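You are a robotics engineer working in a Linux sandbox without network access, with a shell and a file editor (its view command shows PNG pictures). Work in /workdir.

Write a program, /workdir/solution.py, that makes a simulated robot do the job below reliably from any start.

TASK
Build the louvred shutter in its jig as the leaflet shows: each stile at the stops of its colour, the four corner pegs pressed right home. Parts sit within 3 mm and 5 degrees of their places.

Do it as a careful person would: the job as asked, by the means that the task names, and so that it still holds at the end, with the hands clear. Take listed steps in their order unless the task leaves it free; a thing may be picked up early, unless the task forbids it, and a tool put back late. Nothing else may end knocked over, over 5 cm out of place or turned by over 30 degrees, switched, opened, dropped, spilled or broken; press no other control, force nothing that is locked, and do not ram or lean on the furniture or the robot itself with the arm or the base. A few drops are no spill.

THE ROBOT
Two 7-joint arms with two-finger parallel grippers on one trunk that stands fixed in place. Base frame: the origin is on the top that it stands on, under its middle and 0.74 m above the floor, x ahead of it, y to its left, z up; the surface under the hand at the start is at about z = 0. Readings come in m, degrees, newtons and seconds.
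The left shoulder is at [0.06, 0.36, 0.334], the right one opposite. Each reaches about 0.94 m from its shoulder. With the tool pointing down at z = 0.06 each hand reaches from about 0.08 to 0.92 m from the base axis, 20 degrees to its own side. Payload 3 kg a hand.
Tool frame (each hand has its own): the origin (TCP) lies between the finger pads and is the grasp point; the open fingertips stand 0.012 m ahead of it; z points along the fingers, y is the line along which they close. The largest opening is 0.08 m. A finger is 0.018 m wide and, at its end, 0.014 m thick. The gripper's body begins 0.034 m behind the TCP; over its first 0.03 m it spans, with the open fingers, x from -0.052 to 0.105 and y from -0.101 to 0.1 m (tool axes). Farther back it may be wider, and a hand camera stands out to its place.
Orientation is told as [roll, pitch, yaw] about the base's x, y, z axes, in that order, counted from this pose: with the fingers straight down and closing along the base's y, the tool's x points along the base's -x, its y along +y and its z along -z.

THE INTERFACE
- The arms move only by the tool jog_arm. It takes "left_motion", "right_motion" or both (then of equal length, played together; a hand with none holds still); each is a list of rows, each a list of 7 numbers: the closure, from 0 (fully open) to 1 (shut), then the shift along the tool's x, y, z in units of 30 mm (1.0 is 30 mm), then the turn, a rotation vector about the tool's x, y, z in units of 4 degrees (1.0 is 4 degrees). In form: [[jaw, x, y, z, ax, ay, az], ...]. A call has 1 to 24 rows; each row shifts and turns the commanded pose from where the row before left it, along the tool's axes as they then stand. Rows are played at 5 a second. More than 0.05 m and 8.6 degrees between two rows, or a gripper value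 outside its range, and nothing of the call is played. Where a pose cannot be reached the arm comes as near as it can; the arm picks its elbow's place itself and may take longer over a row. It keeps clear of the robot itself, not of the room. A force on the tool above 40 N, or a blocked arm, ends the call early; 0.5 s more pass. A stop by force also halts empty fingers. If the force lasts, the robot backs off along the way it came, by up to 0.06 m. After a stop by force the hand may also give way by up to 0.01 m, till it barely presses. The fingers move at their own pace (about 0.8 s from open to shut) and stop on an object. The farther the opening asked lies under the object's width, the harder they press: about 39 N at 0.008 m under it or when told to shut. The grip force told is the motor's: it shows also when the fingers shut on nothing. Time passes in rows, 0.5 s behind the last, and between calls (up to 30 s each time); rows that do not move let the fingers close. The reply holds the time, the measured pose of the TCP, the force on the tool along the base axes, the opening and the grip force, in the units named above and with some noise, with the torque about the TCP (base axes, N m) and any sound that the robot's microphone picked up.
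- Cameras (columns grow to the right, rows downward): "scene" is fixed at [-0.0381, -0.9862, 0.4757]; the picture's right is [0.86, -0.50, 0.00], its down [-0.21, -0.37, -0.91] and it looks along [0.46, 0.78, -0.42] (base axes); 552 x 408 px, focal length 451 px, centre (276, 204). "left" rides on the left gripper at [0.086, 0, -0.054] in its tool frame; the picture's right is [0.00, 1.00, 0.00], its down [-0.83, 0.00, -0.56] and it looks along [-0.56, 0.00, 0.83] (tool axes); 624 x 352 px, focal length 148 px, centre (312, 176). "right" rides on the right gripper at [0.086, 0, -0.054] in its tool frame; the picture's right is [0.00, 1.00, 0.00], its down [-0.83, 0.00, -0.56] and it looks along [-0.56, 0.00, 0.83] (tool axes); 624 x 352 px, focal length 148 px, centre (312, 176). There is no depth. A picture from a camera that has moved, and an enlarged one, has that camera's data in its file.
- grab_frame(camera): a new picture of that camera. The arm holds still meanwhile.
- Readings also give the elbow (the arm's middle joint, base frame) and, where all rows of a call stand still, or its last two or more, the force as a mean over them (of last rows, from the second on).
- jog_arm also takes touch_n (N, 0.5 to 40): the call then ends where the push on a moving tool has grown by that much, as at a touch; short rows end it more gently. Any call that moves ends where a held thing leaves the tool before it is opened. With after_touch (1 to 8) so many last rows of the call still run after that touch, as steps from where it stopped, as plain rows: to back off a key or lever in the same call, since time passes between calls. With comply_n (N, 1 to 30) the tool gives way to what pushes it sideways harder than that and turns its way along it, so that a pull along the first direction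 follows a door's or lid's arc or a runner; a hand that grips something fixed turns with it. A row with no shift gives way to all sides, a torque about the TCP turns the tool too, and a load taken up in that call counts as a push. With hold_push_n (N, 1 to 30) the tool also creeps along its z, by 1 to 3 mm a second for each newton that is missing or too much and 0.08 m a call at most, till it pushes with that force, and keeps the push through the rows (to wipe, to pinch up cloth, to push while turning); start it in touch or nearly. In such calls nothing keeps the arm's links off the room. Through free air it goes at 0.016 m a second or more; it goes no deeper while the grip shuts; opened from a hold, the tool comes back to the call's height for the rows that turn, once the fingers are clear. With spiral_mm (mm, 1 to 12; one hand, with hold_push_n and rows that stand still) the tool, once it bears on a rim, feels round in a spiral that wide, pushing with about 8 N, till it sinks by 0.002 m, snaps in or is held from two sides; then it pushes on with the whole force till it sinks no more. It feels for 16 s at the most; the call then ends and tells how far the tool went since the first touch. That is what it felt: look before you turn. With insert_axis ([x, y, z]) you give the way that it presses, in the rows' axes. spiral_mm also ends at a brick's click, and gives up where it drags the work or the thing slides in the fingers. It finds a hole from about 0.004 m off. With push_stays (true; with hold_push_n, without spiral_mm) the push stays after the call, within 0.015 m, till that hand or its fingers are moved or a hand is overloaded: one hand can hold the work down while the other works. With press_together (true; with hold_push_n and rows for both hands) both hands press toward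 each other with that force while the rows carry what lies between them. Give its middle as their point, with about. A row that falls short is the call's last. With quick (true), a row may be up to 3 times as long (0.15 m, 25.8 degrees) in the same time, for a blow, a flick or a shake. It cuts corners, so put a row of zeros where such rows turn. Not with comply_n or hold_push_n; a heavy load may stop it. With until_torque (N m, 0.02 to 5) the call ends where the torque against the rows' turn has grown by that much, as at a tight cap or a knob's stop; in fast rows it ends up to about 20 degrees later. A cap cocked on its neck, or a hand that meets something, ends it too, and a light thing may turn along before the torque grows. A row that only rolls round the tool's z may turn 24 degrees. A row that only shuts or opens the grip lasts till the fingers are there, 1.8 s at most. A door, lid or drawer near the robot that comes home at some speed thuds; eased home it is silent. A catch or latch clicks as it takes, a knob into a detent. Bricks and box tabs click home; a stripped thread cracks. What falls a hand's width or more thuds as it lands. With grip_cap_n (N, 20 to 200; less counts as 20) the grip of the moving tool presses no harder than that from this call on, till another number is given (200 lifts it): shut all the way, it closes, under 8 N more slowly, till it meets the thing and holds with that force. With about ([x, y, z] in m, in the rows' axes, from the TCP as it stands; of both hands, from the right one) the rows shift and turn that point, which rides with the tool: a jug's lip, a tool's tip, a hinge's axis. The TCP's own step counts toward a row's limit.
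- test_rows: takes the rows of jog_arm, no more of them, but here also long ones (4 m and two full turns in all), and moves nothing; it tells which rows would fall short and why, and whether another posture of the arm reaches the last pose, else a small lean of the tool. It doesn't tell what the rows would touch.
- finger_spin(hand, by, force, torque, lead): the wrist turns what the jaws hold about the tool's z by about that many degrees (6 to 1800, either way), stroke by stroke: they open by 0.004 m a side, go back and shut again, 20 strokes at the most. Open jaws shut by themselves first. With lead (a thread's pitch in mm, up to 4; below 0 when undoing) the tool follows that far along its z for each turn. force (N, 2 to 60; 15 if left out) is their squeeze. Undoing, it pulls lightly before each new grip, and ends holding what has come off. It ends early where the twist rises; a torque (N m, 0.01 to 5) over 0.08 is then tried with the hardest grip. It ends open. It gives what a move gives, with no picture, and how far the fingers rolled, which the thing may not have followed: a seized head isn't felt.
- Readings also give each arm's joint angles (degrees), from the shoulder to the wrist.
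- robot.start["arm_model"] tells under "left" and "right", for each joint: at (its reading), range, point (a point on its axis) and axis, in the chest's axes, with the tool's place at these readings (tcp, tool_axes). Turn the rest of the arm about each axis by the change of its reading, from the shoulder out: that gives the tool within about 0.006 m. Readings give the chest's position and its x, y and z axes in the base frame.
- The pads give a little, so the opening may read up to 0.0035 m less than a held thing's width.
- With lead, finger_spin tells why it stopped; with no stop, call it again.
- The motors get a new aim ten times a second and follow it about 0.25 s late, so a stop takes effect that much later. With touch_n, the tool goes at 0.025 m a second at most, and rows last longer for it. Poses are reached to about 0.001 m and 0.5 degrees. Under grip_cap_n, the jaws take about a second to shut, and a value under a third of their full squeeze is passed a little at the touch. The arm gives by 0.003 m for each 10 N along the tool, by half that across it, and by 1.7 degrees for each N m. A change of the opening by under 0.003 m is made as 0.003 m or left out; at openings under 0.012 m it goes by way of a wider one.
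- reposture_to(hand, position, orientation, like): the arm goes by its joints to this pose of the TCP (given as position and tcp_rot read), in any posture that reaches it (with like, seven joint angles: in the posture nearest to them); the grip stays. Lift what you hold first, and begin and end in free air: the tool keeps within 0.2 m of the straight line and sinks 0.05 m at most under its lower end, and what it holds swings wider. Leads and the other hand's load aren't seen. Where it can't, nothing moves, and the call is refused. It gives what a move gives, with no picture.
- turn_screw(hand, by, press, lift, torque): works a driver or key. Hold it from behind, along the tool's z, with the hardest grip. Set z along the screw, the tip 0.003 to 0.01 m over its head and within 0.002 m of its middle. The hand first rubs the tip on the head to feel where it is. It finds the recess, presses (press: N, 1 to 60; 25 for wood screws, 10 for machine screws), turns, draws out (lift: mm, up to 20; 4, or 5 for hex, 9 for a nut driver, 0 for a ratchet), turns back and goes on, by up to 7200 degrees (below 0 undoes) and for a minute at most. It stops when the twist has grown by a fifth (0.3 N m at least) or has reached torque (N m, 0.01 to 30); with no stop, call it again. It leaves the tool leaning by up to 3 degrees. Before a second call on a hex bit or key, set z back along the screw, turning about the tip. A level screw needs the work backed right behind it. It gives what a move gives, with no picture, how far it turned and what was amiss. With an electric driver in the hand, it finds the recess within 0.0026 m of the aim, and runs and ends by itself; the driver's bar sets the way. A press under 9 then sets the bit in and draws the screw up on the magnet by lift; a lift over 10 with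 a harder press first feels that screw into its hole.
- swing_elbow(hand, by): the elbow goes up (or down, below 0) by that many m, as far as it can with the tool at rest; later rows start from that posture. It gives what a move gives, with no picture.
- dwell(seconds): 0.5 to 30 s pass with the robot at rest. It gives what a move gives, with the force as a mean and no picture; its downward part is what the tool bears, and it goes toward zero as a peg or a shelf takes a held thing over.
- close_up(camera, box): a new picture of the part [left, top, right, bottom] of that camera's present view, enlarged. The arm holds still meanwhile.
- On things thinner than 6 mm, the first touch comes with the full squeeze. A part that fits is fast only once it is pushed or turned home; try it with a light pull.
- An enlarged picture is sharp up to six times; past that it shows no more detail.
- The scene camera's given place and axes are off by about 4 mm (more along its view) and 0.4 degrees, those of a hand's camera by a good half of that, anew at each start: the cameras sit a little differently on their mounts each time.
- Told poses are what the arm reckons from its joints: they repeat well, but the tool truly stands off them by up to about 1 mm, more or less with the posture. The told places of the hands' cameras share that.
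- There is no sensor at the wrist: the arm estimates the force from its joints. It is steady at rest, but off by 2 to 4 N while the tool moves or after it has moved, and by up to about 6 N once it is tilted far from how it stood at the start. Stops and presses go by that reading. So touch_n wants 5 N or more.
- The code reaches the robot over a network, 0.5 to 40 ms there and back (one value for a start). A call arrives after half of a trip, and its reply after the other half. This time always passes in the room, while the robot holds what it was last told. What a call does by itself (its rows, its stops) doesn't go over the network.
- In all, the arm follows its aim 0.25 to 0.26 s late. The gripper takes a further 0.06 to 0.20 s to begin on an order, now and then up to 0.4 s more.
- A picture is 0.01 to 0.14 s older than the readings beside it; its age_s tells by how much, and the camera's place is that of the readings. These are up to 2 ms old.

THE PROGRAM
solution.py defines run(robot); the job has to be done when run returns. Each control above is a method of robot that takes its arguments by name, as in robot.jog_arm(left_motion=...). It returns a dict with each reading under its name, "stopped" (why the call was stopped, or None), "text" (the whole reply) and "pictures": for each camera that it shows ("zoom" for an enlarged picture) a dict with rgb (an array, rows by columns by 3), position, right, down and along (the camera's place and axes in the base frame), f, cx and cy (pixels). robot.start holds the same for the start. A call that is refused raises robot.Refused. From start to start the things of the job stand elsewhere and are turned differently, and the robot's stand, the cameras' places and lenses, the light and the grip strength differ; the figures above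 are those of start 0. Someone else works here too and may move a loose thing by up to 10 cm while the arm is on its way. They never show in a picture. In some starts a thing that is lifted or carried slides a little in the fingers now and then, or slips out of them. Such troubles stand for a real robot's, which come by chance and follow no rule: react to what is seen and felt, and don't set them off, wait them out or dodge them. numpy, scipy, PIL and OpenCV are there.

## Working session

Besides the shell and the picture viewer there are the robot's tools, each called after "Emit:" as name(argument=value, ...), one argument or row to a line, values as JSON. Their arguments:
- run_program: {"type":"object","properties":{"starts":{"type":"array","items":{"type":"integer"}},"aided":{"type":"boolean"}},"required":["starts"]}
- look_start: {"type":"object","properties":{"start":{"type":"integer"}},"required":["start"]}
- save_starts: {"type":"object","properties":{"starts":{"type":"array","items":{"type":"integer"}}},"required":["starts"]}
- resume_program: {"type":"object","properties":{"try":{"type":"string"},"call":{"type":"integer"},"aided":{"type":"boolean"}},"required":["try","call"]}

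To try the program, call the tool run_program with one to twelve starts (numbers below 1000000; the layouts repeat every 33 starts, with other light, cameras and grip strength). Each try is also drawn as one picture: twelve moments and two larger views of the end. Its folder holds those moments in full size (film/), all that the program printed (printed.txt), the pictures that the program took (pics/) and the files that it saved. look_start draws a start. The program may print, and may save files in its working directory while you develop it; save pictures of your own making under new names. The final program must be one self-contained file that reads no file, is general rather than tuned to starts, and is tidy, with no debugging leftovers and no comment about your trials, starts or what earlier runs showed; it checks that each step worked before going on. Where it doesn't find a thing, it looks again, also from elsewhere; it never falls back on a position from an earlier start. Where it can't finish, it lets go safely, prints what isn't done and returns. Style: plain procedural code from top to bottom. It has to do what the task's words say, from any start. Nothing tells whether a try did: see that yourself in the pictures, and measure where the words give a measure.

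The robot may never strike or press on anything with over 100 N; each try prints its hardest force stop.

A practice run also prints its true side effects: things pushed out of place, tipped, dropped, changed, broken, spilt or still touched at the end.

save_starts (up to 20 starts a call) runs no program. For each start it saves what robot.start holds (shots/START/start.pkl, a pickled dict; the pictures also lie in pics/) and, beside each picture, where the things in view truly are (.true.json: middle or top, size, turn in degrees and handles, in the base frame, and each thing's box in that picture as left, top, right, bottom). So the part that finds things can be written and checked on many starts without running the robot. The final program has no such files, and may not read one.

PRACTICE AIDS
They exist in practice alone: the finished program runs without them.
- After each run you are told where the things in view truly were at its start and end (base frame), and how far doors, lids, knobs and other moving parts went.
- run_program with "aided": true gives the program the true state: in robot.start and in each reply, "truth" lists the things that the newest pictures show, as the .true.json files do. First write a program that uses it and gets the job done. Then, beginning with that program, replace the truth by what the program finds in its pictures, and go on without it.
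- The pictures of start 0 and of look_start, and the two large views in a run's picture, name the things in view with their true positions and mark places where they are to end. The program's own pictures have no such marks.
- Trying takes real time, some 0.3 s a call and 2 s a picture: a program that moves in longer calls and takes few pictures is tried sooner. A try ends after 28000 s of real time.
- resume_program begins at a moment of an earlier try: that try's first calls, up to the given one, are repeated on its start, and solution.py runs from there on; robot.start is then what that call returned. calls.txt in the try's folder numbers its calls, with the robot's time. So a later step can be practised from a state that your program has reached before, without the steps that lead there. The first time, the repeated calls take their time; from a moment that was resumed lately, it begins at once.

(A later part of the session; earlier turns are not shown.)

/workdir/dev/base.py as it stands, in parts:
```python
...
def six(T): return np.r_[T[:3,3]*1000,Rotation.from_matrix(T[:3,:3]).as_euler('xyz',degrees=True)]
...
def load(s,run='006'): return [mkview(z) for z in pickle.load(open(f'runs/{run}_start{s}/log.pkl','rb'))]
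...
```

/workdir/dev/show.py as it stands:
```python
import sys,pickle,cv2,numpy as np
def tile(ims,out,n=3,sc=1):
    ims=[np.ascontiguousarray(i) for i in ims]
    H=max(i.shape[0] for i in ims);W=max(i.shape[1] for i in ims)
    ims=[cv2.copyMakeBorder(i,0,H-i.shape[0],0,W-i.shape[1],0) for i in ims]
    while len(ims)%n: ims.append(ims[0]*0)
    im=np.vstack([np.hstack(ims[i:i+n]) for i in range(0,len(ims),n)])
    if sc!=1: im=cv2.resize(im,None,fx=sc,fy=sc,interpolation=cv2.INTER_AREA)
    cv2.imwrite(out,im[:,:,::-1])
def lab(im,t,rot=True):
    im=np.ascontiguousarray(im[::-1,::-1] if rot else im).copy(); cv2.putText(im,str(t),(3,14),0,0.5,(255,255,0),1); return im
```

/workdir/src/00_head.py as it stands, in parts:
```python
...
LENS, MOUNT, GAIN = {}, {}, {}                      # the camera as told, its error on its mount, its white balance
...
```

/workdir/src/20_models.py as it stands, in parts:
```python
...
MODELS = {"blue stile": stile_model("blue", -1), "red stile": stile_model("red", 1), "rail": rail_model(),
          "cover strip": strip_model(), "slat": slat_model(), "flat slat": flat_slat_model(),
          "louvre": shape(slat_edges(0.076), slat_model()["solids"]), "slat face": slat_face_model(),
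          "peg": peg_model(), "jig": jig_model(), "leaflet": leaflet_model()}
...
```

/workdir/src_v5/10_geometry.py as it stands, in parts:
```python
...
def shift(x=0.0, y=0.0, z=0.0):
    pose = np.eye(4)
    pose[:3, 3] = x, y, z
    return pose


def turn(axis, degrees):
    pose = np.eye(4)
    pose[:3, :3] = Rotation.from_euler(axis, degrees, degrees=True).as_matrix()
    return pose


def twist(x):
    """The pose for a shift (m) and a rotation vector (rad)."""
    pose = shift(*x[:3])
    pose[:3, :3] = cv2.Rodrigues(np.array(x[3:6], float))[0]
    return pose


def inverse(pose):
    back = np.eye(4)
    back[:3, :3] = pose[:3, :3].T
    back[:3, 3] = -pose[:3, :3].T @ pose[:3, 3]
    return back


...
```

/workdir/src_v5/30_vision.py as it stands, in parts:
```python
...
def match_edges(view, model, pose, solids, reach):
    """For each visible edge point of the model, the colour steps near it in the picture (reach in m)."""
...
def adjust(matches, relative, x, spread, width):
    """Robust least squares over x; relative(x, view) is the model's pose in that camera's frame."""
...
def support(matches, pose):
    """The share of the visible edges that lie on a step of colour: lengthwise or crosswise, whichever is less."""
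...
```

```bash
cd /workdir && cat src/70_job.py
```

```text
# ---------------------------------------------------------------- the job

def pictures_of(robot, hand, part):
    """Pictures of the part and a margin round it: of each half by itself, if it is long."""
    hull = np.vstack([MODELS[part["kind"]]["hull"] + (x, 0, 0) for x in (-0.014, 0.014)])
    if part["kind"] == "peg":
        return [picture(robot, hand, apply(part["pose"], np.vstack([hull, hull[:, (1, 0, 2)]])), 5)]
    middle = apply(inverse(part["pose"]), tool_pose(hand)[:3, 3])[0].clip(-0.06, 0.06)
    return [picture(robot, hand, apply(part["pose"], hull[side * (hull[:, 0] - middle) > 0.015])) for side in (-1, 1)]


def track(views, part, spread, solids, pivots=(0,), slides=(0, -1, 1, -2, 2)):
    """Fit the part anew, also pivoted in the pads or further along its length. Tells whether it was recognised."""
    model, tool, best = model_of(part), views[0]["tool"], (None, 0.0)
    reaches = (0.005, 0.003, 0.0015, 0.0007)
    searches = [reaches, (0.02, 0.014, 0.009) + reaches]
    if part["kind"] in ("slat", "peg"):
        searches = [(0.0025, 0.0015, 0.0007, 0.0005)]
    for pivot, along, reaches in itertools.product(pivots, slides, searches):
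        if best[1] > (0.6 if pivot else 0.7):
            break
        guess = tool @ turn("y", pivot) @ inverse(tool) @ part["pose"] @ shift(along * 1.5 * searches[0][0])
        pose, backing = fit(views, model, guess, spread, reaches, solids)
        if backing > best[1] + 0.04:
            best = pose, backing
    if best[1] > 0.45:
        part["pose"] = best[0]
    return best[1] > 0.45


def grasp(robot, hand, goal, up, flat):
    """Lower the open fingers to the goal, for a flat thing till they touch, and shut them. Tells whether they hold."""
    if move(robot, hand, shift(*up * 0.021) @ goal, 0.005, touch_n=12):
        return False
    settle(robot, hand, shift(*up * 0.021) @ goal, 2)
    if flat:
        move(robot, hand, shift(*up * -0.003) @ goal, 0.0015, touch_n=6)
    else:
        move(robot, hand, goal, 0.005, touch_n=12)
    if apart(tool_pose(hand), goal)[0] < 0.004:
        set_jaws(robot, hand, 0.0)
    return holds(hand)


def pick(robot, hand, part, grip):
    """Take the part from where it lies, or from the other hand, and lift it. Tells whether the hand holds it."""
    SPAN[hand] = span(part, grip)
    pose, up = between_pads(part)
    above = shift(*up * max(0.035, 0.07 - (pose @ grip)[2, 3])) @ pose @ grip
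    if not approach(robot, hand, above, SPAN[hand] + 0.012):
        BLOCKED.append(pose @ grip)
        return False
    thin = part["kind"] in ("slat", "peg")
    spread = (0.005, 0.005, 0.0002, 3, 3, 2) if thin and not part["fallen"] else (0.01, 0.01, 0.0005, 0.2, 0.2, 3)
    views = pictures_of(robot, hand, part)
    if not track(views, part, turned_spread(spread, part["lie"]), screens(part)) and not part["fallen"]:
        return False
    pose, up = between_pads(part)
    if not grasp(robot, hand, pose @ grip, up, thin and part["lie"] is not UPRIGHT):
        BLOCKED.extend(pose @ grip @ turn("z", angle) for angle in (0, 180))
        return False
    giver, part["hand"], part["held"] = part["hand"], hand, inverse(tool_pose(hand)) @ pose
    part["held"][1, 3] -= (part["held"] @ middle_of(part["kind"]))[1, 3]
    if giver:
        let_go(robot, giver)
    move(robot, hand, shift(*up * (0.05 if part["fallen"] else 0.05 - pose[2, 3])) @ AIM[hand], 0.008)
    part["pose"] = tool_pose(hand) @ part["held"]
    make_room(robot, hand)
    return holds(hand)


def turned_spread(spread, axes):
    """A spread that is given along other axes, which stand so in the model's frame."""
    return (np.reshape(spread, (2, 3)) @ np.abs(axes[:3, :3].T)).ravel()


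def sight_from_side(robot, hand, part):
    """See with the other hand's camera whether a held slat has sunk or tipped, which hardly shows from above."""
    other, middle, holder = OTHER[hand], part["pose"] @ middle_of("slat"), giver_solids(part)
    poses = [pose for distance in (0.36, 0.44)
             for pose in viewpoints(other, middle[:3, 3], distance, [90 * SIDE[hand]], (-24, -12, 0))
             if clearance(apply(pose, hand_points(WIDE)), holder) > 0.06]
    if not holds(hand) or not poses or travel(robot, other, poses[0]):
        return
    view = picture(robot, other, apply(middle, [(-0.22, 0, 0), (0.22, 0, 0)]))
    view["told"] = JIG[hand] @ inverse(JIG[other]) @ view["told"]
    fits = [fit([view], MODELS["slat face"], tool_pose(hand) @ turn("y", pivot) @ part["held"] @ shift(x, 0, z),
                (0.005, 0, 0.005, 0, 5, 0), (0.004, 0.0025, 0.0015, 0.0007), surroundings(part) + holder[:-1])
            for pivot in (0, -4, 4, -8, 8, -13, 13) for x in (0, -0.005, 0.005) for z in (0, -0.005)]
    pose, backing = max(fits, key=lambda item: item[1])
    if backing > 0.55 and np.abs(apply(pose, MODELS["slat"]["hull"]) - hull_of(part)).max() > 0.002:
        part["pose"] = pose


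def sight_load(robot, hand, part):
    """Measure how the part sits in the fingers; gives the pictures, or None."""
    part["pose"] = tool_pose(hand) @ part["held"]
    spread, guesses = turned_spread((0.01, 0.001, 0.005, 0.5, 5, 0.5), part["lie"]), dict(pivots=(0, -5, 5, -10, 10))
    if part["kind"] == "peg":
        spread = (0.004, 0.004, 0.005, 5, 5, 0)
    elif model_of(part) is MODELS["slat"]:
        sight_from_side(robot, hand, part)
        spread, guesses = (0.01, 0.001, 0.0002, 0.5, 0.1, 0.5), dict(slides=(0,))
    views = pictures_of(robot, hand, part)
    if not holds(hand) or not track(views, part, spread, surroundings(part), **guesses):
        return None
    part["held"] = inverse(tool_pose(hand)) @ part["pose"]
    return views


def true_seat(hand, kind, seat, views):
    """The seat in the base frame: for a slat or a peg, as the pictures show its grooves or its hole."""
    seat = JIG[hand] @ seat
    if kind not in HOSTS:
        outward = (seat[:3, 3] - JIG[hand][:3, 3]) * (1, 1, 0)
        return shift(*(outward / np.linalg.norm(outward) * 0.0003)) @ seat
    marks = []
    for host in PARTS:
        if host["seat"] is not None and host["kind"] in HOSTS[kind]:
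            model, nominal = MODELS[host["kind"]], JIG[hand] @ SEATS[host["seat"]][1]
            along, across, _ = apply(inverse(nominal), seat[:3, 3])
            if abs(across) < 0.15:
                pose, backing = fit(views, model, nominal, (0.001, 0.001, 0.0005, 0.1, 0.05, 0.1),
                                    (0.0015, 0.001, 0.0005), surroundings(host))
                mark = (along, 0, model["size"][2])
                marks.append([apply(nominal, mark), apply(pose if backing > 0.4 else nominal, mark)])
    before, after = np.array(marks).transpose(1, 0, 2)
    spin = np.cross(before[-1] - before[0], after[-1] - after[0]) / 0.194 ** 2
    return nudged(seat, np.r_[(after - before).mean(0), spin])


def feel_round(robot, hand, part, pressed):
    """Rub the lightly pressed part to all sides. Gives the sideways shift that frees it from what it met."""
    def feel(*places):
        play(robot, hand, [pressed @ shift(*place) @ inverse(part["held"]) for place in places for _ in range(2)])
        return (inverse(pressed) @ tool_pose(hand) @ part["held"])[:3, 3]

    free = np.zeros(3)
    for axis, stroke in enumerate(0.002 * np.eye(3)[:2]):
        high, low = feel(free + stroke, free - stroke, free + stroke)[axis], feel(free - stroke)[axis]
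        free[axis] = np.median([0, low + 0.0005, high - 0.0005]) if high - low > 0.001 else (low + high) / 2
    feel(free)
    return shift(*free)


def lower(robot, hand, part, goal, depth, enough):
    """Feed the part along the goal's z, feeling round where it catches. Tells whether it came within enough.

    A slat gets only one further push, since it soon tips in the fingers.
    """
    shorts = [1.0, 1.0]
    for again in range(2 if part["kind"] == "slat" else 7):
        if again:
            goal = goal @ feel_round(robot, hand, part, goal @ shift(z=shorts[-1] - 0.0015))
        move(robot, hand, goal @ shift(z=depth) @ inverse(part["held"]), 0.003, touch_n=8)
        shorts.append((inverse(goal) @ tool_pose(hand) @ part["held"])[2, 3])
        if shorts[-1] < enough or shorts[-1] > shorts[-3] - 0.001 or not holds(hand):
            break
    return shorts[-1] < enough and holds(hand)


def touch_off(robot, hand, start, direction):
    """Edge the tool from the start in this direction till it moves no further. Gives how far it came."""
    came = [-1.0]
    for asked in np.arange(INSET + PLAY, 0.0068, 0.0007):
        play(robot, hand, [shift(*direction * asked) @ start] * 3)
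        came.append((tool_pose(hand)[:3, 3] - start[:3, 3]) @ direction)
        if came[-1] < min(came[-2] + 0.0003, asked - 0.0014):
            break
    return came[-1]


def dip_in(robot, hand, part, goal, outward):
    """Bring a stile or rail between the stops by feel. Gives the goal as felt.

    One end dips in, a little inward of the seat, and feels for its stop. The part is levelled there and then feels
    for the stops at its side, which also set it square.
    """
    length, run_in = MODELS[part["kind"]]["size"][0], FEEDS[part["kind"]][0]
    dip = run_in - 0.0015 - length * np.sin(np.radians(DIP_TILT))
    low = dip if part["kind"] == "rail" else 0.009

    def tool(end, along, height, tilt):
        heel = shift(end * length / 2, 0, 0.056 - run_in)
        return (shift(*-outward * INSET) @ shift(z=height) @ goal @ shift(end * (along - INSET))
                @ heel @ turn("y", end * tilt) @ inverse(part["held"] @ heel))

    end = 1 if reachable(hand, tool(1, 0, dip, DIP_TILT)) else -1
    settle(robot, hand, tool(end, 0, run_in, DIP_TILT), 1)
    if move(robot, hand, tool(end, 0, dip, DIP_TILT), 0.003, touch_n=8):
        return goal
    stop = touch_off(robot, hand, AIM[hand], end * goal[:3, 0])
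    move(robot, hand, tool(end, stop + 0.0002, dip, 0), 0.002, touch_n=8)
    settle(robot, hand, tool(end, stop - PLAY, dip, 0), 2)
    felt = goal @ shift(end * (stop - PLAY - INSET))
    if not move(robot, hand, tool(end, stop - PLAY, low, 0), 0.003, touch_n=8):
        stop = touch_off(robot, hand, AIM[hand], outward)
        felt = nudged(felt, np.r_[outward * (stop - INSET - 0.0003), 0, 0, difference(AIM[hand], tool_pose(hand))[5]])
        move(robot, hand, shift(z=low) @ felt @ inverse(part["held"]))
    return felt


def place(robot, hand, part, seat, way):
    """Carry the held part to its seat and feed it in. Tells whether it got there."""
    kind = part["kind"]
    run_in, depth, enough = FEEDS[kind]
    goal = entry(kind, JIG[hand] @ seat) @ way
    hover = shift(z=run_in + (0.015 if kind in HOSTS else 0.035))
    if travel(robot, hand, goal @ hover @ inverse(part["held"]), part):
        return False
    for _ in range(4):
        views = sight_load(robot, hand, part)
        if not views and holds(hand) and not travel(robot, hand, shift(*AIM[hand][:2, 0] * -0.025) @ AIM[hand], part):
            views = sight_load(robot, hand, part)
        if not views:
            return False
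        goal = entry(kind, true_seat(hand, kind, seat, views)) @ way
        outward = JIG[hand][:3, :2] @ np.sign(seat[:2, 3])
        if "stile" in kind or kind == "rail":
            goal = dip_in(robot, hand, part, goal, outward)
        else:
            settle(robot, hand, goal @ shift(z=run_in) @ inverse(part["held"]))
        if lower(robot, hand, part, goal, depth, enough):
            if "stile" in kind:
                move(robot, hand, shift(*outward * 0.0012) @ AIM[hand])
            let_go(robot, hand)
            return True
        move(robot, hand, goal @ hover @ inverse(part["held"]), 0.004)
    return False


def let_go(robot, hand):
    if not JAWS[hand]:
        set_jaws(robot, hand, min(WIDE, max(0.013, NOW[hand + "_opening"] + 0.007)))
    move(robot, hand, AIM[hand] @ shift(z=-0.04), 0.008)


def put_down(robot, hand, part, homes=()):
    """Set the held part down in one of these poses if it is free, else where there is most room."""
    def merit(pose, bonus):
        room = clearance(apply(pose, points), surroundings(part))
        return all(reachable(hand, shift(z=rise) @ pose @ grip) for rise in (0, 0.08)), room + bonus * (room > 0.002)

    model, grip = MODELS[part["kind"]], inverse(part["held"])
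    points = np.vstack([model["hull"], apply(grip, hand_points(NOW[hand + "_opening"] + 0.007))])
    ahead, _, down = part["held"][:3, np.argmax(model["size"])]
    level = pointing((0, 0, 0), 0, np.sign(ahead) * np.degrees(np.arcsin(np.clip(down, -0.5, 0.5)))) @ part["held"]
    level[:3, 3] -= (level @ middle_of(part["kind"]))[:3, 3]
    spots = [(shift(x, y * SIDE[hand], 0.02) @ level, 0) for x in (0.48, 0.58) for y in (0.28, 0.42)]
    spot, _ = max(spots + [(home, 1) for home in homes], key=lambda option: merit(*option))
    make_room(robot, hand)
    unwind(robot, hand, part)
    if not travel(robot, hand, shift(z=0.08) @ spot @ grip, part):
        settle(robot, hand, AIM[hand], 2)
    if NOW[hand + "_opening"] > 0.002:
        move(robot, hand, shift(z=0.012 - AIM[hand][2, 3]) @ AIM[hand], 0.003, touch_n=8)


def press_peg(robot, hand, seat):
    """Press the peg with the shut fingers, firmly and straight. Tells whether it sank to its full depth."""
    top = apply(JIG[hand] @ seat, (0, 0, 0.06))
    poses = [pointing(top, polar(hand, shift(*top))[1], pitch) @ shift(z=-0.012) for pitch in (0, 6, 12)]
    home = next((pose for pose in poses if reachable(hand, shift(z=0.04) @ pose)), poses[-1])
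    if not approach(robot, hand, shift(z=0.04) @ home, 0.0):
        return False
    settle(robot, hand, shift(z=0.025) @ home, 1)
    idle = np.array(NOW[hand + "_force"])
    if move(robot, hand, shift(z=-0.005) @ home, 0.002, touch_n=8):
        for _ in range(16):
            push = NOW[hand + "_force"] - idle
            height = tool_pose(hand)[2, 3] - home[2, 3]
            if push[2] > (27 if height < 0.0015 else 34) or height < -0.003:
                break
            step = np.r_[0.00007 * push[:2], -np.clip((31 - push[2]) * 0.0003, 0.001, 0.003)]
            if play(robot, hand, [shift(*(step * share)) @ AIM[hand] for share in (0.5, 1, 1, 1)]):
                break
    height = tool_pose(hand)[2, 3] - home[2, 3]
    move(robot, hand, shift(z=0.04) @ home, 0.008)
    return -0.003 < height < 0.0018


def sits(robot, hand, part, seat):
    """Look at the part in the jig and tell whether it is in its seat."""
    kind, nominal = part["kind"], JIG[hand] @ seat
    middle = (0, 0, MODELS[kind]["size"][2] / 2)
    model, spread = ("louvre", (0, 0, 0.005, 0, 3, 0)) if kind == "slat" else (kind, (0.003, 0.003, 0.005, 2, 2, 2))
    JAWS[hand] = WIDE
    for yaw, pitch in ((0, 34), (50, 22), (-30, 22), (90, 34)):
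        part["pose"] = nominal
        if look_from(robot, hand, apply(nominal, middle), 0.2, -yaw * SIDE[hand], pitch):
            views = pictures_of(robot, hand, part)
            goal = true_seat(hand, kind, seat, views)
            pose, backing = fit(views, MODELS[model], goal, spread, (0.003, 0.0015, 0.0007), surroundings(part))
            distance, angle = apart(pose @ shift(*middle), goal @ shift(*middle))
            if backing > 0.5 and distance < 0.0028 and angle < 2.5:
                return True
    return False


def slide(robot, part, seat):
    """Draw a part that no hand can take to a freer place, with the shut fingertips pressed onto it."""
    way, solids = sliding_way(part, seat) or [], surroundings(part) + RACKS
    length, _, height = np.abs(MODELS[part["kind"]]["size"] @ part["lie"][:3, :3])
    best, offsets = (None, None, []), length * np.array([0, -0.3, 0.3, -0.42, 0.42])
    for pitch, offset, yaw, hand in itertools.product((0, 15, 30, 40), offsets, range(0, 360, 30), SIDE):
        touch = pointing((offset, 0, height / 2 + 0.005 * np.sin(np.radians(pitch))), yaw, pitch) @ shift(z=-0.012)
        poses = list(itertools.takewhile(
            lambda pose: reachable(hand, pose) and reachable(hand, shift(z=0.06) @ pose)
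            and clearance(apply(pose, hand_points(0)), solids) > 0.003, (pose @ touch for pose in way)))
        best = max(best, (hand, touch, poses), key=lambda option: len(option[2]))
    hand, touch, poses = best
    if len(poses) < 2 or not approach(robot, hand, shift(z=0.06) @ poses[0], 0.0):
        return False
    settle(robot, hand, AIM[hand], 2)
    if move(robot, hand, shift(z=-0.006) @ poses[0], 0.003, touch_n=6):
        push = shift(z=AIM[hand][2, 3] - poses[0][2, 3] - 0.0035)
        play(robot, hand, [push @ pose for pose in poses[:1] * 2 + poses + poses[-1:] * 2], touch_n=25)
        part["pose"] = tool_pose(hand) @ inverse(way[0] @ touch) @ part["pose"]
    move(robot, hand, shift(z=0.06) @ AIM[hand], 0.008)
    part["fallen"] = True
    search(robot, part)
    return True


def fish_out(robot, part):
    """Pinch a part that lies awkwardly in any way that fits, and lay it down where there is room."""
    choice = choose_pinch(part)
    if not choice:
        return False
    hand, tool, up, opening = choice
    BLOCKED.append(tool)
    if approach(robot, hand, shift(*up * 0.07) @ tool, opening):
        grasp(robot, hand, tool, up, True)
        stuck = move(robot, hand, shift(*up * 0.08) @ tool, 0.005, touch_n=15)
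        if not stuck and not JAWS[hand] and NOW[hand + "_opening"] > 0.002:
            part["held"] = inverse(tool) @ part["pose"]
            put_down(robot, hand, part)
            part["pose"] = tool_pose(hand) @ part["held"]
        let_go(robot, hand)
        search(robot, part)
    return True


def set_free(robot, part, seat):
    """Try to move a part that can't be taken as it lies. Tells whether there was a way to try."""
    if part["fallen"] and fish_out(robot, part):
        return True
    return part["kind"] != "peg" and not racked(part) and slide(robot, part, seat)


def bring(robot, part, seat, choice):
    """Take the part to its seat, from hand to hand if it isn't upright. After a mishap both hands let go."""
    hand, grip, way = choice
    held = pick(robot, hand, part, grip)
    by_top = part["lie"] is UPRIGHT
    while held and not by_top:
        held = not travel(robot, hand, way @ grip, part) and sight_load(robot, hand, part)
        part.update(held_out(part, hand, tool_pose(hand) @ part["held"], tool_pose(hand)))
        choice = held and choose_grip(part, seat)
        hand, grip, way = choice or (hand, grip, way)
        held = choice and pick(robot, hand, part, grip)
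        by_top = held and part["lie"] is UPRIGHT
    if held and place(robot, hand, part, seat, way):
        part.update(hand=None, fallen=True, pose=JIG[hand] @ seat)
        return hand
    if hand != part["hand"]:
        let_go(robot, hand)
    if part["hand"]:
        hand = part["hand"]
        if holds(hand):
            put_down(robot, hand, part, [pose for kind, pose in HOMES if kind == part["kind"] and by_top])
        part.update(hand=None, fallen=True, pose=tool_pose(hand) @ part["held"])
        let_go(robot, hand)
    return None


def finish(robot, hand, part, seat):
    """Press a peg home, or look at any other part. Tells whether it is in its seat."""
    if part["kind"] == "peg":
        return any(press_peg(robot, hand, seat) for _ in range(3))
    return sits(robot, hand, part, seat)


def install(robot, number):
    """Bring a part to this seat, beginning anew after each mishap. Tells whether it sits there."""
    kind, seat = SEATS[number]
    BLOCKED.clear()
    for _ in range(16):
        loose = sorted((part for part in PARTS if part["kind"] == kind and part["seat"] is None),
                       key=lambda part: (not part["fallen"], apart(part["pose"], JIG["left"])[0]))
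        choices = ((part, choose_grip(part, seat)) for part in loose)
        part, choice = next((pair for pair in choices if pair[1]), (None, None))
        if part is None:
            if not any(set_free(robot, part, seat) for part in loose):
                if not (BLOCKED or comb(robot, kind)):
                    return False
                BLOCKED.clear()
            continue
        lost = missing(kind)
        hand = bring(robot, part, seat, choice)
        if hand and finish(robot, hand, part, seat):
            part["seat"] = number
            return True
        search(robot, part)
        if hand and missing(kind) > lost and not comb(robot, kind):
            return False
    return False


def run(robot):
    wake(robot)
    trouble, done = find_everything(robot), 0
    while not trouble and done < len(SEATS):
        if install(robot, done):
            done += 1
        else:
            trouble = f"a {SEATS[done][0]} couldn't be brought into its seat"
    for hand in SIDE:
        park(robot, hand)
    if trouble:
        print(f"Not done: {trouble}. Still to go in:", ", ".join(kind for kind, _ in SEATS[done:]))
    else:
        print("The shutter is built.")
```

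```bash
cd /workdir && cat dev/base.py dev/t16.py dev/build.sh; cat dev/sum2.py; ls; ls runs | tail -40 2>/dev/null
```

```text
import os;os.environ['OPENBLAS_NUM_THREADS']='1'
import cv2,numpy as np,pickle,time,json
from scipy.spatial.transform import Rotation
np.set_printoptions(precision=2,suppress=True,linewidth=170)
exec(open('dev/show.py').read())
import glob
for _f in sorted(glob.glob('src/*.py')): exec(compile(open(_f).read(),_f,'exec'))
MOUNT.update(left=np.eye(4),right=np.eye(4))
def six(T): return np.r_[T[:3,3]*1000,Rotation.from_matrix(T[:3,:3]).as_euler('xyz',degrees=True)]
def mkview(z):
    T=np.eye(4);T[:3,:3]=Rotation.from_matrix(np.c_[z['right'],z['down'],z['along']]).as_matrix();T[:3,3]=z['position']
    tool=np.eye(4);tool[:3,3],tool[:3,:3]=z['tool']
    return dict(told=T,hand=z['hand'],f=z['f'],centre=np.array([z['cx'],z['cy']])-0.5,image=cv2.GaussianBlur(z['rgb'].astype(np.float32),(0,0),0.7),tool=tool,opening=z['opening'],tag=z['tag'])
def draw(view,items,solids=(),k=1):
    im=cv2.resize(view['image'].clip(0,255).astype(np.uint8),None,fx=k,fy=k,interpolation=cv2.INTER_CUBIC)
    for model,pose in items:
        P=apply(pose,model['points']);s=in_sight(view,P,placed(model['solids'],pose)+list(solids))
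        for u,v in (project(view,P[s])+0.5)*k-0.5: cv2.circle(im,(int(u*16),int(v*16)),14,(0,255,255),-1,cv2.LINE_AA,4)
    return im
def load(s,run='006'): return [mkview(z) for z in pickle.load(open(f'runs/{run}_start{s}/log.pkl','rb'))]
def loadrun(d):
    L=pickle.load(open(glob.glob(f'runs/{d}/log.pkl')[0],'rb'))
    for n,v in L['state'].items():
        g=globals()[n]; g.clear(); (g.update if isinstance(g,dict) else g.extend)(v)
    return L
def getview(L,i): v=dict(L['views'][i]);v['image']=np.float32(cv2.imdecode(v['image'],1));return v
exec(open('dev/base.py').read())
import re,sys
run=sys.argv[1];L=loadrun(run);txt=open(f'runs/{run}/out.txt').read()
R=re.findall(r'^(\d+) \S+ +>calibrate +(\w+).*?^(\d+) \S+ +<calibrate',txt,re.S|re.M)
for a,hand,b in R[1:]:
    V=[getview(L,i) for i in L['views'] if int(a)<i<=int(b)];ims=[]
    for v in V:
        p,s=fit([v],MODELS['jig'],JIG[hand],(0,)*6,(0.001,));p2,s2=fit([v],MODELS['jig'],JIG[hand],(.01,.01,.01,2,2,2),(0.004,0.002,0.001))
        print(hand,v['id'],'%.2f %.2f'%(s,s2),six(p2));ims.append(lab(draw(v,[(MODELS['jig'],JIG[hand])]),v['id']))
tile(ims,'v/a.png',3,0.8)
cd /workdir; cat src/*.py > solution.py; [ "$1" = final ] || cat dev/hooks.py $@ >> solution.py; python3 dev/lint.py
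# chain of events per seat, only seats with trouble
import sys,re,glob
for d in [x for a in sys.argv[1:] for x in sorted(glob.glob(f'runs/{a}*'))]:
    print('==',d);ev=[];bad=False
    for l in open(d+'/out.txt'):
        w=l.split();n=w[0] if w else ''
        m=re.search(r'>install +(\d+)',l)
        if m: ev=['[%s]@%s'%(m.group(1),n)];bad=False
        if 'forced drop' in l or 'left the tool' in l and 'play' in l: ev.append('DROP@'+n);bad=True
        m=re.search(r'(fit#\d+) BEST of (\d+) \[.*?\] <(?:\D*\[(.*?)\]|None),([\d.]+)>',l)
        if m: ev.append('f%s(%s|%.2f)'%(m.group(1)[4:],' '.join('%.0f'%float(x) for x in (m.group(3) or '').split()),float(m.group(4))))
        m=re.search(r'<(pick|place|slide|sits|press\w*|choose_grip) (False|None)',l)
        if m: ev.append(m.group(1)+'X@'+n);bad=True
        if "'touch_n': 8" in l and 'TOUCH' in l and ' o 0.0' not in l: ev.append('c@'+n);bad=True
        if '<pick True' in l: ev.append('p')
        if 'TRAVELFAIL' in l and 'forced' not in l and 'left the tool' not in l: ev.append('TF@%s:%s'%(n,' '.join(w[3:])[:45].split('[')[0]));bad=True
        if 'passed its limit' in l and 'play' in l: ev.append('40N@'+n);bad=True
        if 'TEXT' in l and 'snap' not in l and 'thud' not in l: ev.append('@%s'%n+' '.join(w[3:])[:60]);bad=True
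        if 'Error' in l: print(l)
        m=re.search(r'<install (\w+)',l)
        if m and (bad or m.group(1)!='True'): print(' ',' '.join(ev)[:600],'OK' if m.group(1)=='True' else 'FAILED')
dev
pics
runs
shots
solution.py
src
src_v2
src_v3
src_v4
src_v5
start0
v
022_start24
022_start9
023_start9
024_start9
025_start9
026_start9
027_start9
028_start27
028_start28
028_start30
028_start32
029_start33
029_start34
029_start35
029_start36
029_start37
029_start38
029_start39
029_start40
029_start41
029_start42
029_start43
029_start44
030_start37
031_start35
031_start37
031_start40
031_start43
032_start35
032_start40
032_start43
032_start45
032_start46
032_start47
032_start48
032_start49
032_start50
032_start51
032_start52
032_start53
```

```bash
cd /workdir && sed -n 112,135p src/20_models.py; ls dev; cat dev/debug.py 2>/dev/null | head -150
```

```text
def jig_model():
    """Its x leads from the red stops to the blue ones."""
    low, high = (-0.1346, -0.1896, 0), (0.1346, 0.1896, PLATE)
    edges = chain(corners(low, high, PLATE), True) + chain(corners((-0.0772, -0.1258), (0.0772, 0.1258), 0.017), True)
    solids, probes = [block(low, high), block((-0.0785, -0.127, 0), (0.0785, 0.127, 0.017), 0.0013)], []
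    for mirror in ((1, 1, 1), (1, -1, 1), (-1, 1, 1), (-1, -1, 1)):
        for wall in ((0.085, 0.1705, PLATE), (0.133, 0.1881, STOPS)), ((0.1155, 0.13, PLATE), (0.133, 0.1705, STOPS)):
            low, high = np.sort(np.multiply(wall, mirror), axis=0)
            edges += block_edges(low, high - (0, 0, 0.0042)) + chain(corners(low, high, STOPS, 0.003), True)
            solids.append(block(low, high, 0.0042))
            probes.append(("blue" if mirror[0] > 0 else "red", 1.0, STOPS, low[0], high[0], low[1], high[1]))
    return dict(shape(edges, solids, 0.004), probes=probes, period=360)


def leaflet_model():
    """Its origin is the middle of the board's foot; the board leans back along x."""
    lean = turn("y", 30)
    edges = chain(apply(lean, [(0, -0.21, 0), (0, 0.21, 0), (0, 0.21, 0.304), (0, -0.21, 0.304)]), True)
    face = placed([np.array([[-1.0, 0, 0, 0]])], lean)[0]
    solids = [np.vstack([block((0, -0.21, 0), (0.195, 0.21, 0.266)), face])]
    probes = [("white", 2.0, 0.0, 0.002, 0.014, -0.2, 0.2), ("white", -2.0, 0.0, -0.014, -0.002, -0.2, 0.2)]
    for x, _, z in apply(lean, [(0, 0, up) for up in (0.02, 0.08, 0.14)]):
        probes += [("white", weight, z, x - 0.004, x + 0.004, side * y - 0.008, side * y + 0.008)
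                   for side in (-1, 1) for y, weight in ((0.2, 0.5), (0.22, -0.5))]
_state.py
base.py
build.sh
bundle.py
c.py
col.py
drop.py
e1.py
ed.py
fal.py
g.sh
hooks.py
inh.py
jig0.py
jig1.py
jig2.py
kin.py
lib0.py
lint.py
mkres.sh
mont.py
mounts.pkl
o.sh
parts1.py
parts2.py
refit.py
res.py
sf.py
show.py
side.py
slatstat.py
sum.py
sum2.py
t1.py
t10.py
t11.py
t12.py
t13.py
t14.py
t15.py
t16.py
t2.py
t3.py
t4.py
t5.py
t6.py
t7.py
t8.py
t9.py
tile.py
tr.py
wall.py
```

```bash
cd /workdir && cat dev/hooks.py; for r in runs/029_* runs/032_*; do echo $r; grep -E "JIG|MOUNT" $r/out.txt | head -4; done
```

```text
# ======== dev hooks
import pickle, time, os, sys, traceback, warnings; warnings.simplefilter("ignore")
np.set_printoptions(precision=1, suppress=True, linewidth=200)
_F = open('out.txt', 'w'); _N = [0]; _D = [0]; _VIEWS = {}; _FITS = []
def _six(T): return '[' + ' '.join('%.1f' % v for v in np.r_[T[:3, 3] * 1000, Rotation.from_matrix(T[:3, :3]).as_euler('xyz', degrees=True)]) + ']'
def _d(A, B): return '(' + ' '.join('%.1f' % v for v in difference(A, B) * np.r_[[1000] * 3, [57.3] * 3]) + ')'
def _P(*a): print('%d %.0fs' % (_N[0], NOW.get('time_s', 0)), ' ' * _D[0], *a, file=_F, flush=True)
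def _s(a):
    if isinstance(a, np.ndarray) and a.shape == (4, 4): return _six(a @ DOWN if a[2, 2] < -0.3 else a)
    if isinstance(a, dict): return a['kind'] + _six(a['pose']) if 'kind' in a else 'v%s' % a.get('id')
    if isinstance(a, (tuple, list)): return '<' + ','.join(_s(x) for x in a[:6]) + '>'
    if isinstance(a, float): return '%.4f' % a
    return '' if isinstance(a, _R) else str(a)[:110]
class _R:
    def __init__(s, r): s._r = r; s.start = r.start; s.Refused = r.Refused
    def __getattr__(s, n):
        def f(**k):
            _N[0] += 1; r = getattr(s._r, n)(**k)
            for l in r['text'].split('\n'):
                if not l.startswith(('left', 'right', 'chest', 'time_s', 'taken', 'stopped in', 'truth', 'hardest press', 'stops so far')) and 'times; it has' not in l: _P('TEXT', l[:200])
            return r
        return f
def _wrap(name):
    f = globals()[name]
    def g(*a, **k):
        if name == 'choose_grip' and not any(a[0] is p for p in PARTS): return f(*a, **k)
        _P('>' + name, *[_s(x) for x in a]); _D[0] += 1
        try: r = f(*a, **k)
        finally: _D[0] -= 1
        _P('<' + name, _s(r), *([np.round(NOW[a[1] + '_joint angles'])] if name == 'unwind' else [])); return r
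    globals()[name] = g
for _n in 'pick place unwind sits put_down choose_grip survey find_jig find_leaflet calibrate recover install inspect search press_peg spot_fallen dip_in touch_off slide comb fish_out'.split():
    if _n in globals(): _wrap(_n)
_play = play
def play(robot, hand, poses, **o):
    r = _play(robot, hand, poses, **o)
    if len(poses) > 3 or r or sys._getframe(1).f_code.co_name == 'touch_off': _P('play', hand[0], len(poses), _six(poses[-1] @ DOWN), 'err', _d(poses[-1], tool_pose(hand)), 'F', NOW[hand + '_force'], 'o %.1f' % (NOW[hand + '_opening'] * 1000), o or '', (r or '').replace('the force on the tool changed by as much as was asked','TOUCH').split(';')[0][:90], 'q%s' % np.round(NOW[hand + '_joint angles']).astype(int) if len(poses) > 14 and not o else '')
    return r
_settle = settle
def settle(robot, hand, goal, *a):
    r = _settle(robot, hand, goal, *a); _P('settled', _d(goal, tool_pose(hand))); return r
_travel = travel
def travel(robot, hand, goal, *a, **k):
    r = _travel(robot, hand, goal, *a, **k)
    if r: _P('TRAVELFAIL', r, _s(goal))
    return r
_picture = picture
def picture(robot, hand, *a, **k):
    v = _picture(robot, hand, *a, **k); v['id'] = _N[0]
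    _VIEWS[v['id']] = dict(v, image=cv2.imencode('.jpg', v['image'].clip(0, 255).astype(np.uint8), [1, 95])[1], parts=[dict(p) for p in PARTS], truth=NOW.get('truth')); return v
_fit = fit; _Q = [0]; _best_fit = best_fit
def best_fit(views, kind, guesses, reaches, *a):
    _Q[0] = 1; r = _best_fit(views, kind, guesses, reaches, *a); _Q[0] = 0
    _P('fit#%d' % len(_FITS), 'BEST of', len(guesses), [v['id'] for v in views], _s(r))
    if r[0]: _FITS.append(([v['id'] for v in views], kind, None, None, reaches, [np.float32(s) for s in surroundings()], r[0]['pose']))
    return r
def fit(views, model, guess, spread, reaches, solids=(), **k):
    r = _fit(views, model, guess, spread, reaches, solids, **k)
    if _Q[0]: return r
    name = [n for n in MODELS if MODELS[n] is model][0]
    _P('fit#%d' % len(_FITS), name, [v['id'] for v in views], _six(r[0]), 'd', _d(guess, r[0]), 'sup %.2f' % r[1])
    _FITS.append(([v['id'] for v in views], name, guess, spread, reaches, [np.float32(s) for s in solids], r[0])); return r
_sfs = sight_from_side
def sight_from_side(robot, hand, part):
    p = part['pose'] @ middle_of('slat'); n = _N[0]; _Q[0] = 1; _sfs(robot, hand, part); _Q[0] = 0
    _P('SIDE', 'v%d' % _N[0] if _N[0] in _VIEWS and _N[0] > n else 'none', _six(inverse(p) @ part['pose'] @ middle_of('slat')))
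_run = run
def run(robot):
    t = time.process_time()
    try: _run(_R(robot))
    except Exception: _P(traceback.format_exc()); raise
    finally:
        for h in JIG: _P('JIG', h, _six(JIG[h]), _six(MOUNT[h]))
        _P('END cpu %.0f' % (time.process_time() - t))
        pickle.dump(dict(views=_VIEWS, fits=_FITS, state={n: globals()[n] for n in 'LENS MOUNT GAIN SHOULDER JIG PARTS FIXED RACKS HOMES'.split()}), open('log.pkl', 'wb'))
runs/029_start33
589 953s  JIG left [335.2 29.2 -0.2 -0.1 -0.0 0.0] [0.4 -1.8 1.1 -0.0 -0.1 -0.1]
589 953s  JIG right [335.1 29.5 0.0 -0.1 -0.0 0.0] [1.3 -0.5 0.1 0.1 -0.1 0.0]
runs/029_start34
573 914s  JIG left [335.1 29.7 -0.2 -0.1 -0.1 0.1] [-1.1 -0.0 1.8 -0.1 0.1 -0.1]
573 914s  JIG right [335.1 29.8 0.6 -0.0 -0.1 0.3] [-2.6 0.1 0.3 -0.1 0.2 -0.2]
runs/029_start35
837 1444s  JIG left [335.1 30.4 -0.4 0.0 -0.0 0.1] [-2.1 -3.3 -0.0 0.2 0.1 0.0]
837 1444s  JIG right [335.1 30.6 -0.1 0.1 -0.0 0.0] [1.5 0.3 -1.3 0.1 0.1 -0.1]
runs/029_start36
564 911s  JIG left [335.7 29.9 0.2 0.0 -0.1 0.0] [-0.5 -0.5 1.3 0.2 0.0 0.1]
564 911s  JIG right [335.3 31.2 0.7 0.0 -0.1 -0.0] [0.9 -0.2 3.2 -0.0 -0.2 -0.1]
runs/029_start37
338 646s  JIG left [335.1 30.2 -0.4 0.1 -0.0 0.0] [-0.1 0.8 -3.4 0.1 0.0 -0.1]
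338 646s  JIG right [335.9 30.4 1.1 0.1 -0.0 -0.4] [1.7 0.5 -0.9 0.1 -0.4 0.0]
runs/029_start38
568 888s  JIG left [335.5 30.3 -0.4 0.1 -0.1 -0.1] [-1.6 -0.2 -2.2 -0.0 -0.2 0.2]
568 888s  JIG right [335.1 29.9 -0.6 -0.0 -0.0 0.1] [-0.0 0.6 1.7 -0.1 0.1 -0.1]
runs/029_start39
569 920s  JIG left [335.2 30.1 -0.1 -0.0 -0.0 0.0] [-1.7 -1.4 -4.7 -0.0 0.3 0.0]
569 920s  JIG right [334.4 30.0 -0.4 0.0 0.0 -0.0] [1.4 -1.2 1.5 0.0 0.1 -0.1]
runs/029_start40
713 1194s  JIG left [334.7 30.3 0.3 0.0 0.1 0.1] [2.0 -2.4 0.4 0.0 0.1 -0.2]
713 1194s  JIG right [335.4 29.2 0.1 0.0 0.0 -0.1] [-0.3 1.6 0.1 -0.2 -0.0 -0.1]
runs/029_start41
581 903s  JIG left [335.1 29.8 -0.2 0.0 -0.0 -0.4] [-0.1 -0.6 3.9 -0.1 0.1 0.1]
581 903s  JIG right [335.1 29.5 0.5 -0.0 -0.0 -0.0] [-0.1 0.0 2.8 -0.1 0.2 -0.2]
runs/029_start42
565 900s  JIG left [335.0 29.9 -0.5 -0.1 -0.0 0.1] [2.3 1.1 3.7 -0.0 0.1 -0.2]
565 900s  JIG right [335.2 30.9 -0.0 0.1 -0.0 0.2] [0.9 -1.5 -2.2 -0.2 0.2 -0.1]
runs/029_start43
905 1541s  JIG left [335.2 30.0 -0.2 0.1 -0.0 -0.3] [0.5 -2.9 -2.7 0.0 -0.0 0.3]
905 1541s  JIG right [335.5 31.2 -0.2 0.1 -0.1 -0.3] [1.8 -1.3 -0.4 -0.1 -0.1 0.2]
runs/029_start44
552 897s  JIG left [334.7 30.6 -0.2 0.1 0.0 -0.2] [1.3 0.5 3.0 -0.1 0.0 0.3]
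552 897s  JIG right [335.1 30.3 -0.1 0.0 -0.0 0.0] [0.3 -0.7 2.0 0.0 0.2 0.1]
runs/032_start35
691 1159s  JIG left [335.1 30.3 -0.5 0.0 0.0 0.2] [-1.9 -3.5 0.2 0.2 0.1 -0.0]
691 1159s  JIG right [335.0 30.6 -0.1 0.1 -0.0 -0.2] [2.0 -0.0 -1.4 0.1 -0.0 0.0]
runs/032_start40
666 1165s  JIG left [334.7 30.2 0.3 0.0 0.1 0.1] [2.0 -2.5 0.3 -0.0 0.1 -0.2]
666 1165s  JIG right [335.4 29.2 0.2 0.0 0.0 -0.1] [-0.4 1.7 -0.0 -0.2 -0.0 -0.1]
runs/032_start43
736 1201s  JIG left [335.1 30.0 -0.1 0.1 -0.0 -0.3] [0.4 -2.9 -2.8 0.0 -0.0 0.3]
736 1201s  JIG right [335.5 31.3 -0.3 0.1 -0.1 -0.3] [1.8 -1.5 -0.1 -0.1 -0.1 0.1]
runs/032_start45
609 1007s  JIG left [334.8 30.2 0.1 -0.0 -0.0 0.2] [0.6 -2.6 -3.4 -0.1 0.1 -0.0]
609 1007s  JIG right [334.7 29.9 -0.0 0.0 0.0 0.2] [-0.7 -0.2 2.1 0.0 0.1 -0.1]
runs/032_start46
642 1045s  JIG left [335.1 30.2 0.0 -0.0 0.0 0.2] [1.1 -0.3 1.7 -0.0 0.0 0.2]
642 1045s  JIG right [334.8 29.8 0.0 -0.1 0.0 0.1] [-0.6 1.4 2.1 -0.0 -0.1 -0.2]
runs/032_start47
598 996s  JIG left [334.7 29.9 -0.2 -0.0 0.0 0.4] [-1.1 1.1 0.0 0.1 0.2 -0.3]
598 996s  JIG right [334.5 29.9 0.4 -0.1 0.0 0.5] [-1.8 0.1 3.8 0.0 0.1 -0.4]
runs/032_start48
2017 3398s  JIG left [335.0 30.3 -0.1 0.0 0.0 0.2] [-1.0 -1.1 -8.9 -0.2 0.2 -0.2]
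2017 3398s  JIG right [335.6 29.6 -0.5 -0.1 0.0 1.2] [-0.7 0.8 -0.5 -0.1 0.2 -0.6]
runs/032_start49
806 1437s  JIG left [335.2 30.5 -0.6 0.0 -0.0 0.2] [0.4 -1.9 -0.3 -0.1 -0.1 -0.1]
806 1437s  JIG right [334.6 30.4 0.1 0.1 0.0 0.3] [0.4 0.6 3.1 0.0 0.2 -0.1]
runs/032_start50
829 1387s  JIG left [335.4 29.7 -0.1 -0.0 -0.1 0.0] [1.3 1.8 0.4 0.0 0.1 0.0]
829 1387s  JIG right [335.3 29.7 -0.1 -0.1 -0.1 0.2] [0.6 1.6 4.6 0.2 -0.0 -0.3]
runs/032_start51
622 996s  JIG left [335.4 29.7 -0.4 -0.0 -0.1 0.1] [1.8 -1.2 -3.5 -0.2 -0.2 -0.1]
622 996s  JIG right [335.1 29.1 -0.5 -0.0 0.0 0.1] [1.7 -2.3 0.6 -0.1 0.0 -0.2]
runs/032_start52
704 1314s  JIG left [335.2 29.8 0.2 -0.0 -0.1 0.2] [-1.5 -1.2 0.4 -0.2 -0.1 -0.3]
704 1314s  JIG right [335.0 29.7 -0.0 0.0 -0.0 0.1] [0.7 -1.3 -6.7 -0.2 0.3 -0.2]
runs/032_start53
585 970s  JIG left [335.0 30.3 0.1 0.0 0.0 -0.2] [0.1 1.0 -0.0 0.1 0.0 0.1]
585 970s  JIG right [334.7 30.0 -0.1 -0.0 0.0 0.0] [-1.0 1.7 -0.4 0.1 0.0 0.0]
```

```bash
cd /workdir && cp -r src src_v6 && cat > dev/cal0.py <<'EOF'
# extract calibration views of all logs into one small pickle
exec(open('dev/base.py').read())
import re,sys
out={}
for d in sorted(glob.glob('runs/029_*')+glob.glob('runs/032_*')):
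    run=d[5:]
    if run in('029_start35','029_start40','029_start43'): continue
    L=pickle.load(open(d+'/log.pkl','rb'));txt=open(d+'/out.txt').read()
    R=re.findall(r'^(\d+) \S+ +>calibrate +(\w+) \[(.*?)\].*?^(\d+) \S+ +<calibrate',txt,re.S|re.M)
    for a,hand,g,b in R:
        g=np.array(g.split(),float)
        out[run,hand]=dict(views=[{k:v for k,v in L['views'][i].items() if k not in('parts','truth')} for i in L['views'] if int(a)<i<=int(b)],guess=shift(*g[:3]/1000)@turn('xyz',g[3:]),jig=L['state']['JIG'][hand],mount=L['state']['MOUNT'][hand],lens=L['state']['LENS'][hand])
        print(run,hand,len(out[run,hand]['views']),g)
pickle.dump(out,open('dev/cal.pkl','wb'))
EOF
python3 dev/cal0.py
```

```text
029_start33 left 10 [337.1  29.4   2.1   0.1   0.   -0. ]
029_start33 right 10 [337.1  29.4   2.1   0.1   0.   -0. ]
029_start34 left 10 [334.2  29.8   2.4  -0.    0.   -0.1]
029_start34 right 10 [334.2  29.8   2.4  -0.    0.   -0.1]
029_start36 left 10 [337.8  30.7   1.6   0.   -0.    0.1]
029_start36 right 10 [337.8  30.7   1.6   0.   -0.    0.1]
029_start37 left 10 [334.8  30.4  -3.2   0.1   0.   -0.1]
029_start37 right 10 [334.8  30.4  -3.2   0.1   0.   -0.1]
029_start38 left 10 [335.4  33.4  -1.3   0.1   0.    0.1]
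029_start38 right 10 [335.4  33.4  -1.3   0.1   0.    0.1]
029_start39 left 10 [336.1  28.9  -3.9  -0.   -0.    0. ]
029_start39 right 10 [336.1  28.9  -3.9  -0.   -0.    0. ]
029_start41 left 10 [335.5  29.3   4.   -0.    0.   -0.3]
029_start41 right 10 [335.5  29.3   4.   -0.    0.   -0.3]
029_start42 left 10 [333.4  26.9   3.7   0.    0.   -0. ]
029_start42 right 10 [333.4  26.9   3.7   0.    0.   -0. ]
029_start44 left 10 [333.7  28.9   3.6  -0.    0.    0.1]
029_start44 right 10 [333.7  28.9   3.6  -0.    0.    0.1]
032_start35 left 10 [340.5  31.8   0.6  -0.    0.    0.1]
032_start35 right 10 [340.5  31.8   0.6  -0.    0.    0.1]
032_start40 left 10 [337.5  27.6   1.3  -0.    0.1  -0.1]
032_start40 right 10 [337.5  27.6   1.3  -0.    0.1  -0.1]
032_start43 left 10 [338.3  29.7  -2.4   0.   -0.   -0. ]
032_start43 right 10 [338.3  29.7  -2.4   0.   -0.   -0. ]
032_start45 left 10 [336.6  28.4  -2.2  -0.    0.    0.1]
032_start45 right 10 [336.6  28.4  -2.2  -0.    0.    0.1]
032_start46 left 10 [334.9  28.3   2.7   0.    0.1   0.3]
032_start46 right 10 [334.9  28.3   2.7   0.    0.1   0.3]
032_start47 left 10 [334.2  29.4   0.6   0.    0.1   0. ]
032_start47 right 10 [334.2  29.4   0.6   0.    0.1   0. ]
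032_start48 left 10 [335.4  29.7  -7.7   0.    0.   -0.1]
032_start48 right 10 [335.4  29.7  -7.7   0.    0.   -0.1]
032_start49 left 10 [336.7  30.5   0.3   0.    0.    0.1]
032_start49 right 10 [336.7  30.5   0.3   0.    0.    0.1]
032_start50 left 10 [333.5  27.5   0.7  -0.   -0.1   0. ]
032_start50 right 10 [333.5  27.5   0.7  -0.   -0.1   0. ]
032_start51 left 10 [335.8  29.3  -3.3   0.1   0.   -0. ]
032_start51 right 10 [335.8  29.3  -3.3   0.1   0.   -0. ]
032_start52 left 10 [336.1  32.6   2.6   0.    0.   -0.1]
032_start52 right 10 [336.1  32.6   2.6   0.    0.   -0.1]
032_start53 left 10 [334.5  30.    1.   -0.    0.   -0.1]
032_start53 right 10 [334.5  30.    1.   -0.    0.   -0.1]
```

```bash
cd /workdir && cat > dev/cal1.py <<'EOF'
exec(open('dev/base.py').read())
import sys
C=pickle.load(open('dev/cal.pkl','rb'))
def dec(v): return dict(v,image=np.float32(cv2.imdecode(v['image'],1)))
TRUE=shift(.335,.03,0)
model=MODELS['jig']
def refine(views,hand,guess,x,spread,reaches):
    def relative(x, view): return inverse(view["told"] @ twist(x[6:])) @ guess @ twist(x[:6])
    for reach in reaches:
        MOUNT[hand]=twist(x[6:])
        matches=[m for m in (match_edges(v,model,guess@twist(x[:6]),[],reach) for v in views) if m]
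        x=adjust(matches,relative,x,spread,reach)
    MOUNT[hand]=twist(x[6:])
    return x,support(matches,guess@twist(x[:6]))
if __name__=='__main__':
  key=(sys.argv[1],sys.argv[2]);c=C[key];V=[dec(v) for v in c['views']];hand=key[1];g=c['guess']
  spread = np.r_[0.01, 0.01, 0.001, 0.001, 0.001, 0.05, [0.003] * 3, [0.005] * 3]
  x=np.zeros(12)
  for n in range(2,11,2):
    t=time.time();x,s=refine(V[:n],hand,g,x,spread,(0.008,0.004,0.002,0.001));print(n,six(g@twist(x[:6])),six(twist(x[6:])),'%.2f'%s,'%.1fs'%(time.time()-t))
  for k in range(4):
    x,s=refine(V,hand,g,x,spread,(0.004,0.002,0.001));print('again',six(g@twist(x[:6])),six(twist(x[6:])),'%.2f'%s)
  x=np.zeros(12)
  for k in range(4):
    x,s=refine(V,hand,TRUE,x,spread,(0.004,0.002,0.001));print('true',six(TRUE@twist(x[:6])),six(twist(x[6:])),'%.2f'%s)
EOF
python3 dev/cal1.py 032_start48 right; python3 dev/cal1.py 032_start47 right
```

```text
2 [334.33  28.88  -7.06  -0.    -0.     0.56] [0.08 0.48 5.75 0.01 0.06 0.  ] 0.76 0.3s
4 [332.34  33.03  -6.85  -0.02   0.03   0.97] [ 2.8  -2.71  5.14 -0.2   0.22 -0.34] 0.80 0.4s
6 [336.01  30.07   0.43  -0.03   0.03   1.64] [-2.83  0.31 -1.8  -0.2   0.53 -0.93] 0.81 0.7s
8 [336.14  29.83   1.03  -0.04   0.01   1.73] [-2.21  0.53 -2.28 -0.19  0.45 -0.98] 0.77 0.8s
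10 [335.63  29.62  -0.52  -0.07  -0.01   1.24] [-0.52  0.79 -0.48 -0.09  0.22 -0.62] 0.78 0.9s
again [335.64  29.62  -0.54  -0.07  -0.01   1.24] [-0.54  0.78 -0.47 -0.09  0.22 -0.62] 0.78
again [335.64  29.62  -0.54  -0.07  -0.01   1.24] [-0.54  0.78 -0.47 -0.09  0.22 -0.62] 0.78
again [335.64  29.62  -0.54  -0.07  -0.01   1.24] [-0.54  0.77 -0.47 -0.09  0.22 -0.62] 0.78
again [335.64  29.62  -0.53  -0.07  -0.01   1.24] [-0.54  0.78 -0.47 -0.09  0.22 -0.62] 0.78
true [335.61  29.71   0.12  -0.09  -0.     1.22] [-0.65  1.32 -1.02 -0.01  0.24 -0.6 ] 0.80
true [335.62  29.68   0.05  -0.08  -0.     1.23] [-0.57  1.27 -0.96 -0.02  0.23 -0.62] 0.80
true [335.62  29.68   0.05  -0.08  -0.     1.23] [-0.56  1.27 -0.96 -0.02  0.23 -0.62] 0.80
true [335.62  29.68   0.06  -0.09  -0.     1.23] [-0.57  1.27 -0.97 -0.02  0.23 -0.62] 0.80
2 [334.22  30.9    0.95  -0.     0.1    0.06] [-0.12  0.2   3.19  0.08  0.02 -0.  ] 0.84 0.3s
4 [334.34  29.51   0.88  -0.03   0.09   0.2 ] [-1.42 -0.13  3.16  0.01 -0.01 -0.12] 0.88 0.4s
6 [334.62  29.66   0.98  -0.03   0.06   0.4 ] [-1.91  0.04  3.25 -0.01  0.07 -0.31] 0.87 0.7s
8 [334.59  29.78   0.55  -0.03   0.07   0.47] [-1.77 -0.12  3.65 -0.02  0.07 -0.36] 0.86 0.8s
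10 [334.52  29.93   0.44  -0.06   0.06   0.5 ] [-1.78  0.16  3.81  0.03  0.08 -0.39] 0.87 1.0s
again [334.52  29.93   0.44  -0.06   0.06   0.5 ] [-1.78  0.16  3.81  0.03  0.08 -0.39] 0.87
again [334.52  29.93   0.44  -0.06   0.06   0.5 ] [-1.78  0.16  3.81  0.03  0.08 -0.39] 0.87
again [334.52  29.93   0.44  -0.06   0.06   0.5 ] [-1.78  0.16  3.81  0.03  0.08 -0.39] 0.87
again [334.52  29.93   0.44  -0.06   0.06   0.5 ] [-1.78  0.16  3.81  0.03  0.08 -0.39] 0.87
true [334.52  29.91   0.42  -0.05   0.03   0.5 ] [-1.72  0.07  3.82  0.01  0.07 -0.4 ] 0.87
true [334.52  29.91   0.41  -0.05   0.03   0.51] [-1.73  0.07  3.83  0.01  0.07 -0.4 ] 0.87
true [334.52  29.91   0.41  -0.05   0.03   0.51] [-1.73  0.07  3.83  0.01  0.07 -0.4 ] 0.87
true [334.52  29.91   0.41  -0.05   0.03   0.51] [-1.73  0.07  3.83  0.01  0.07 -0.4 ] 0.87
```

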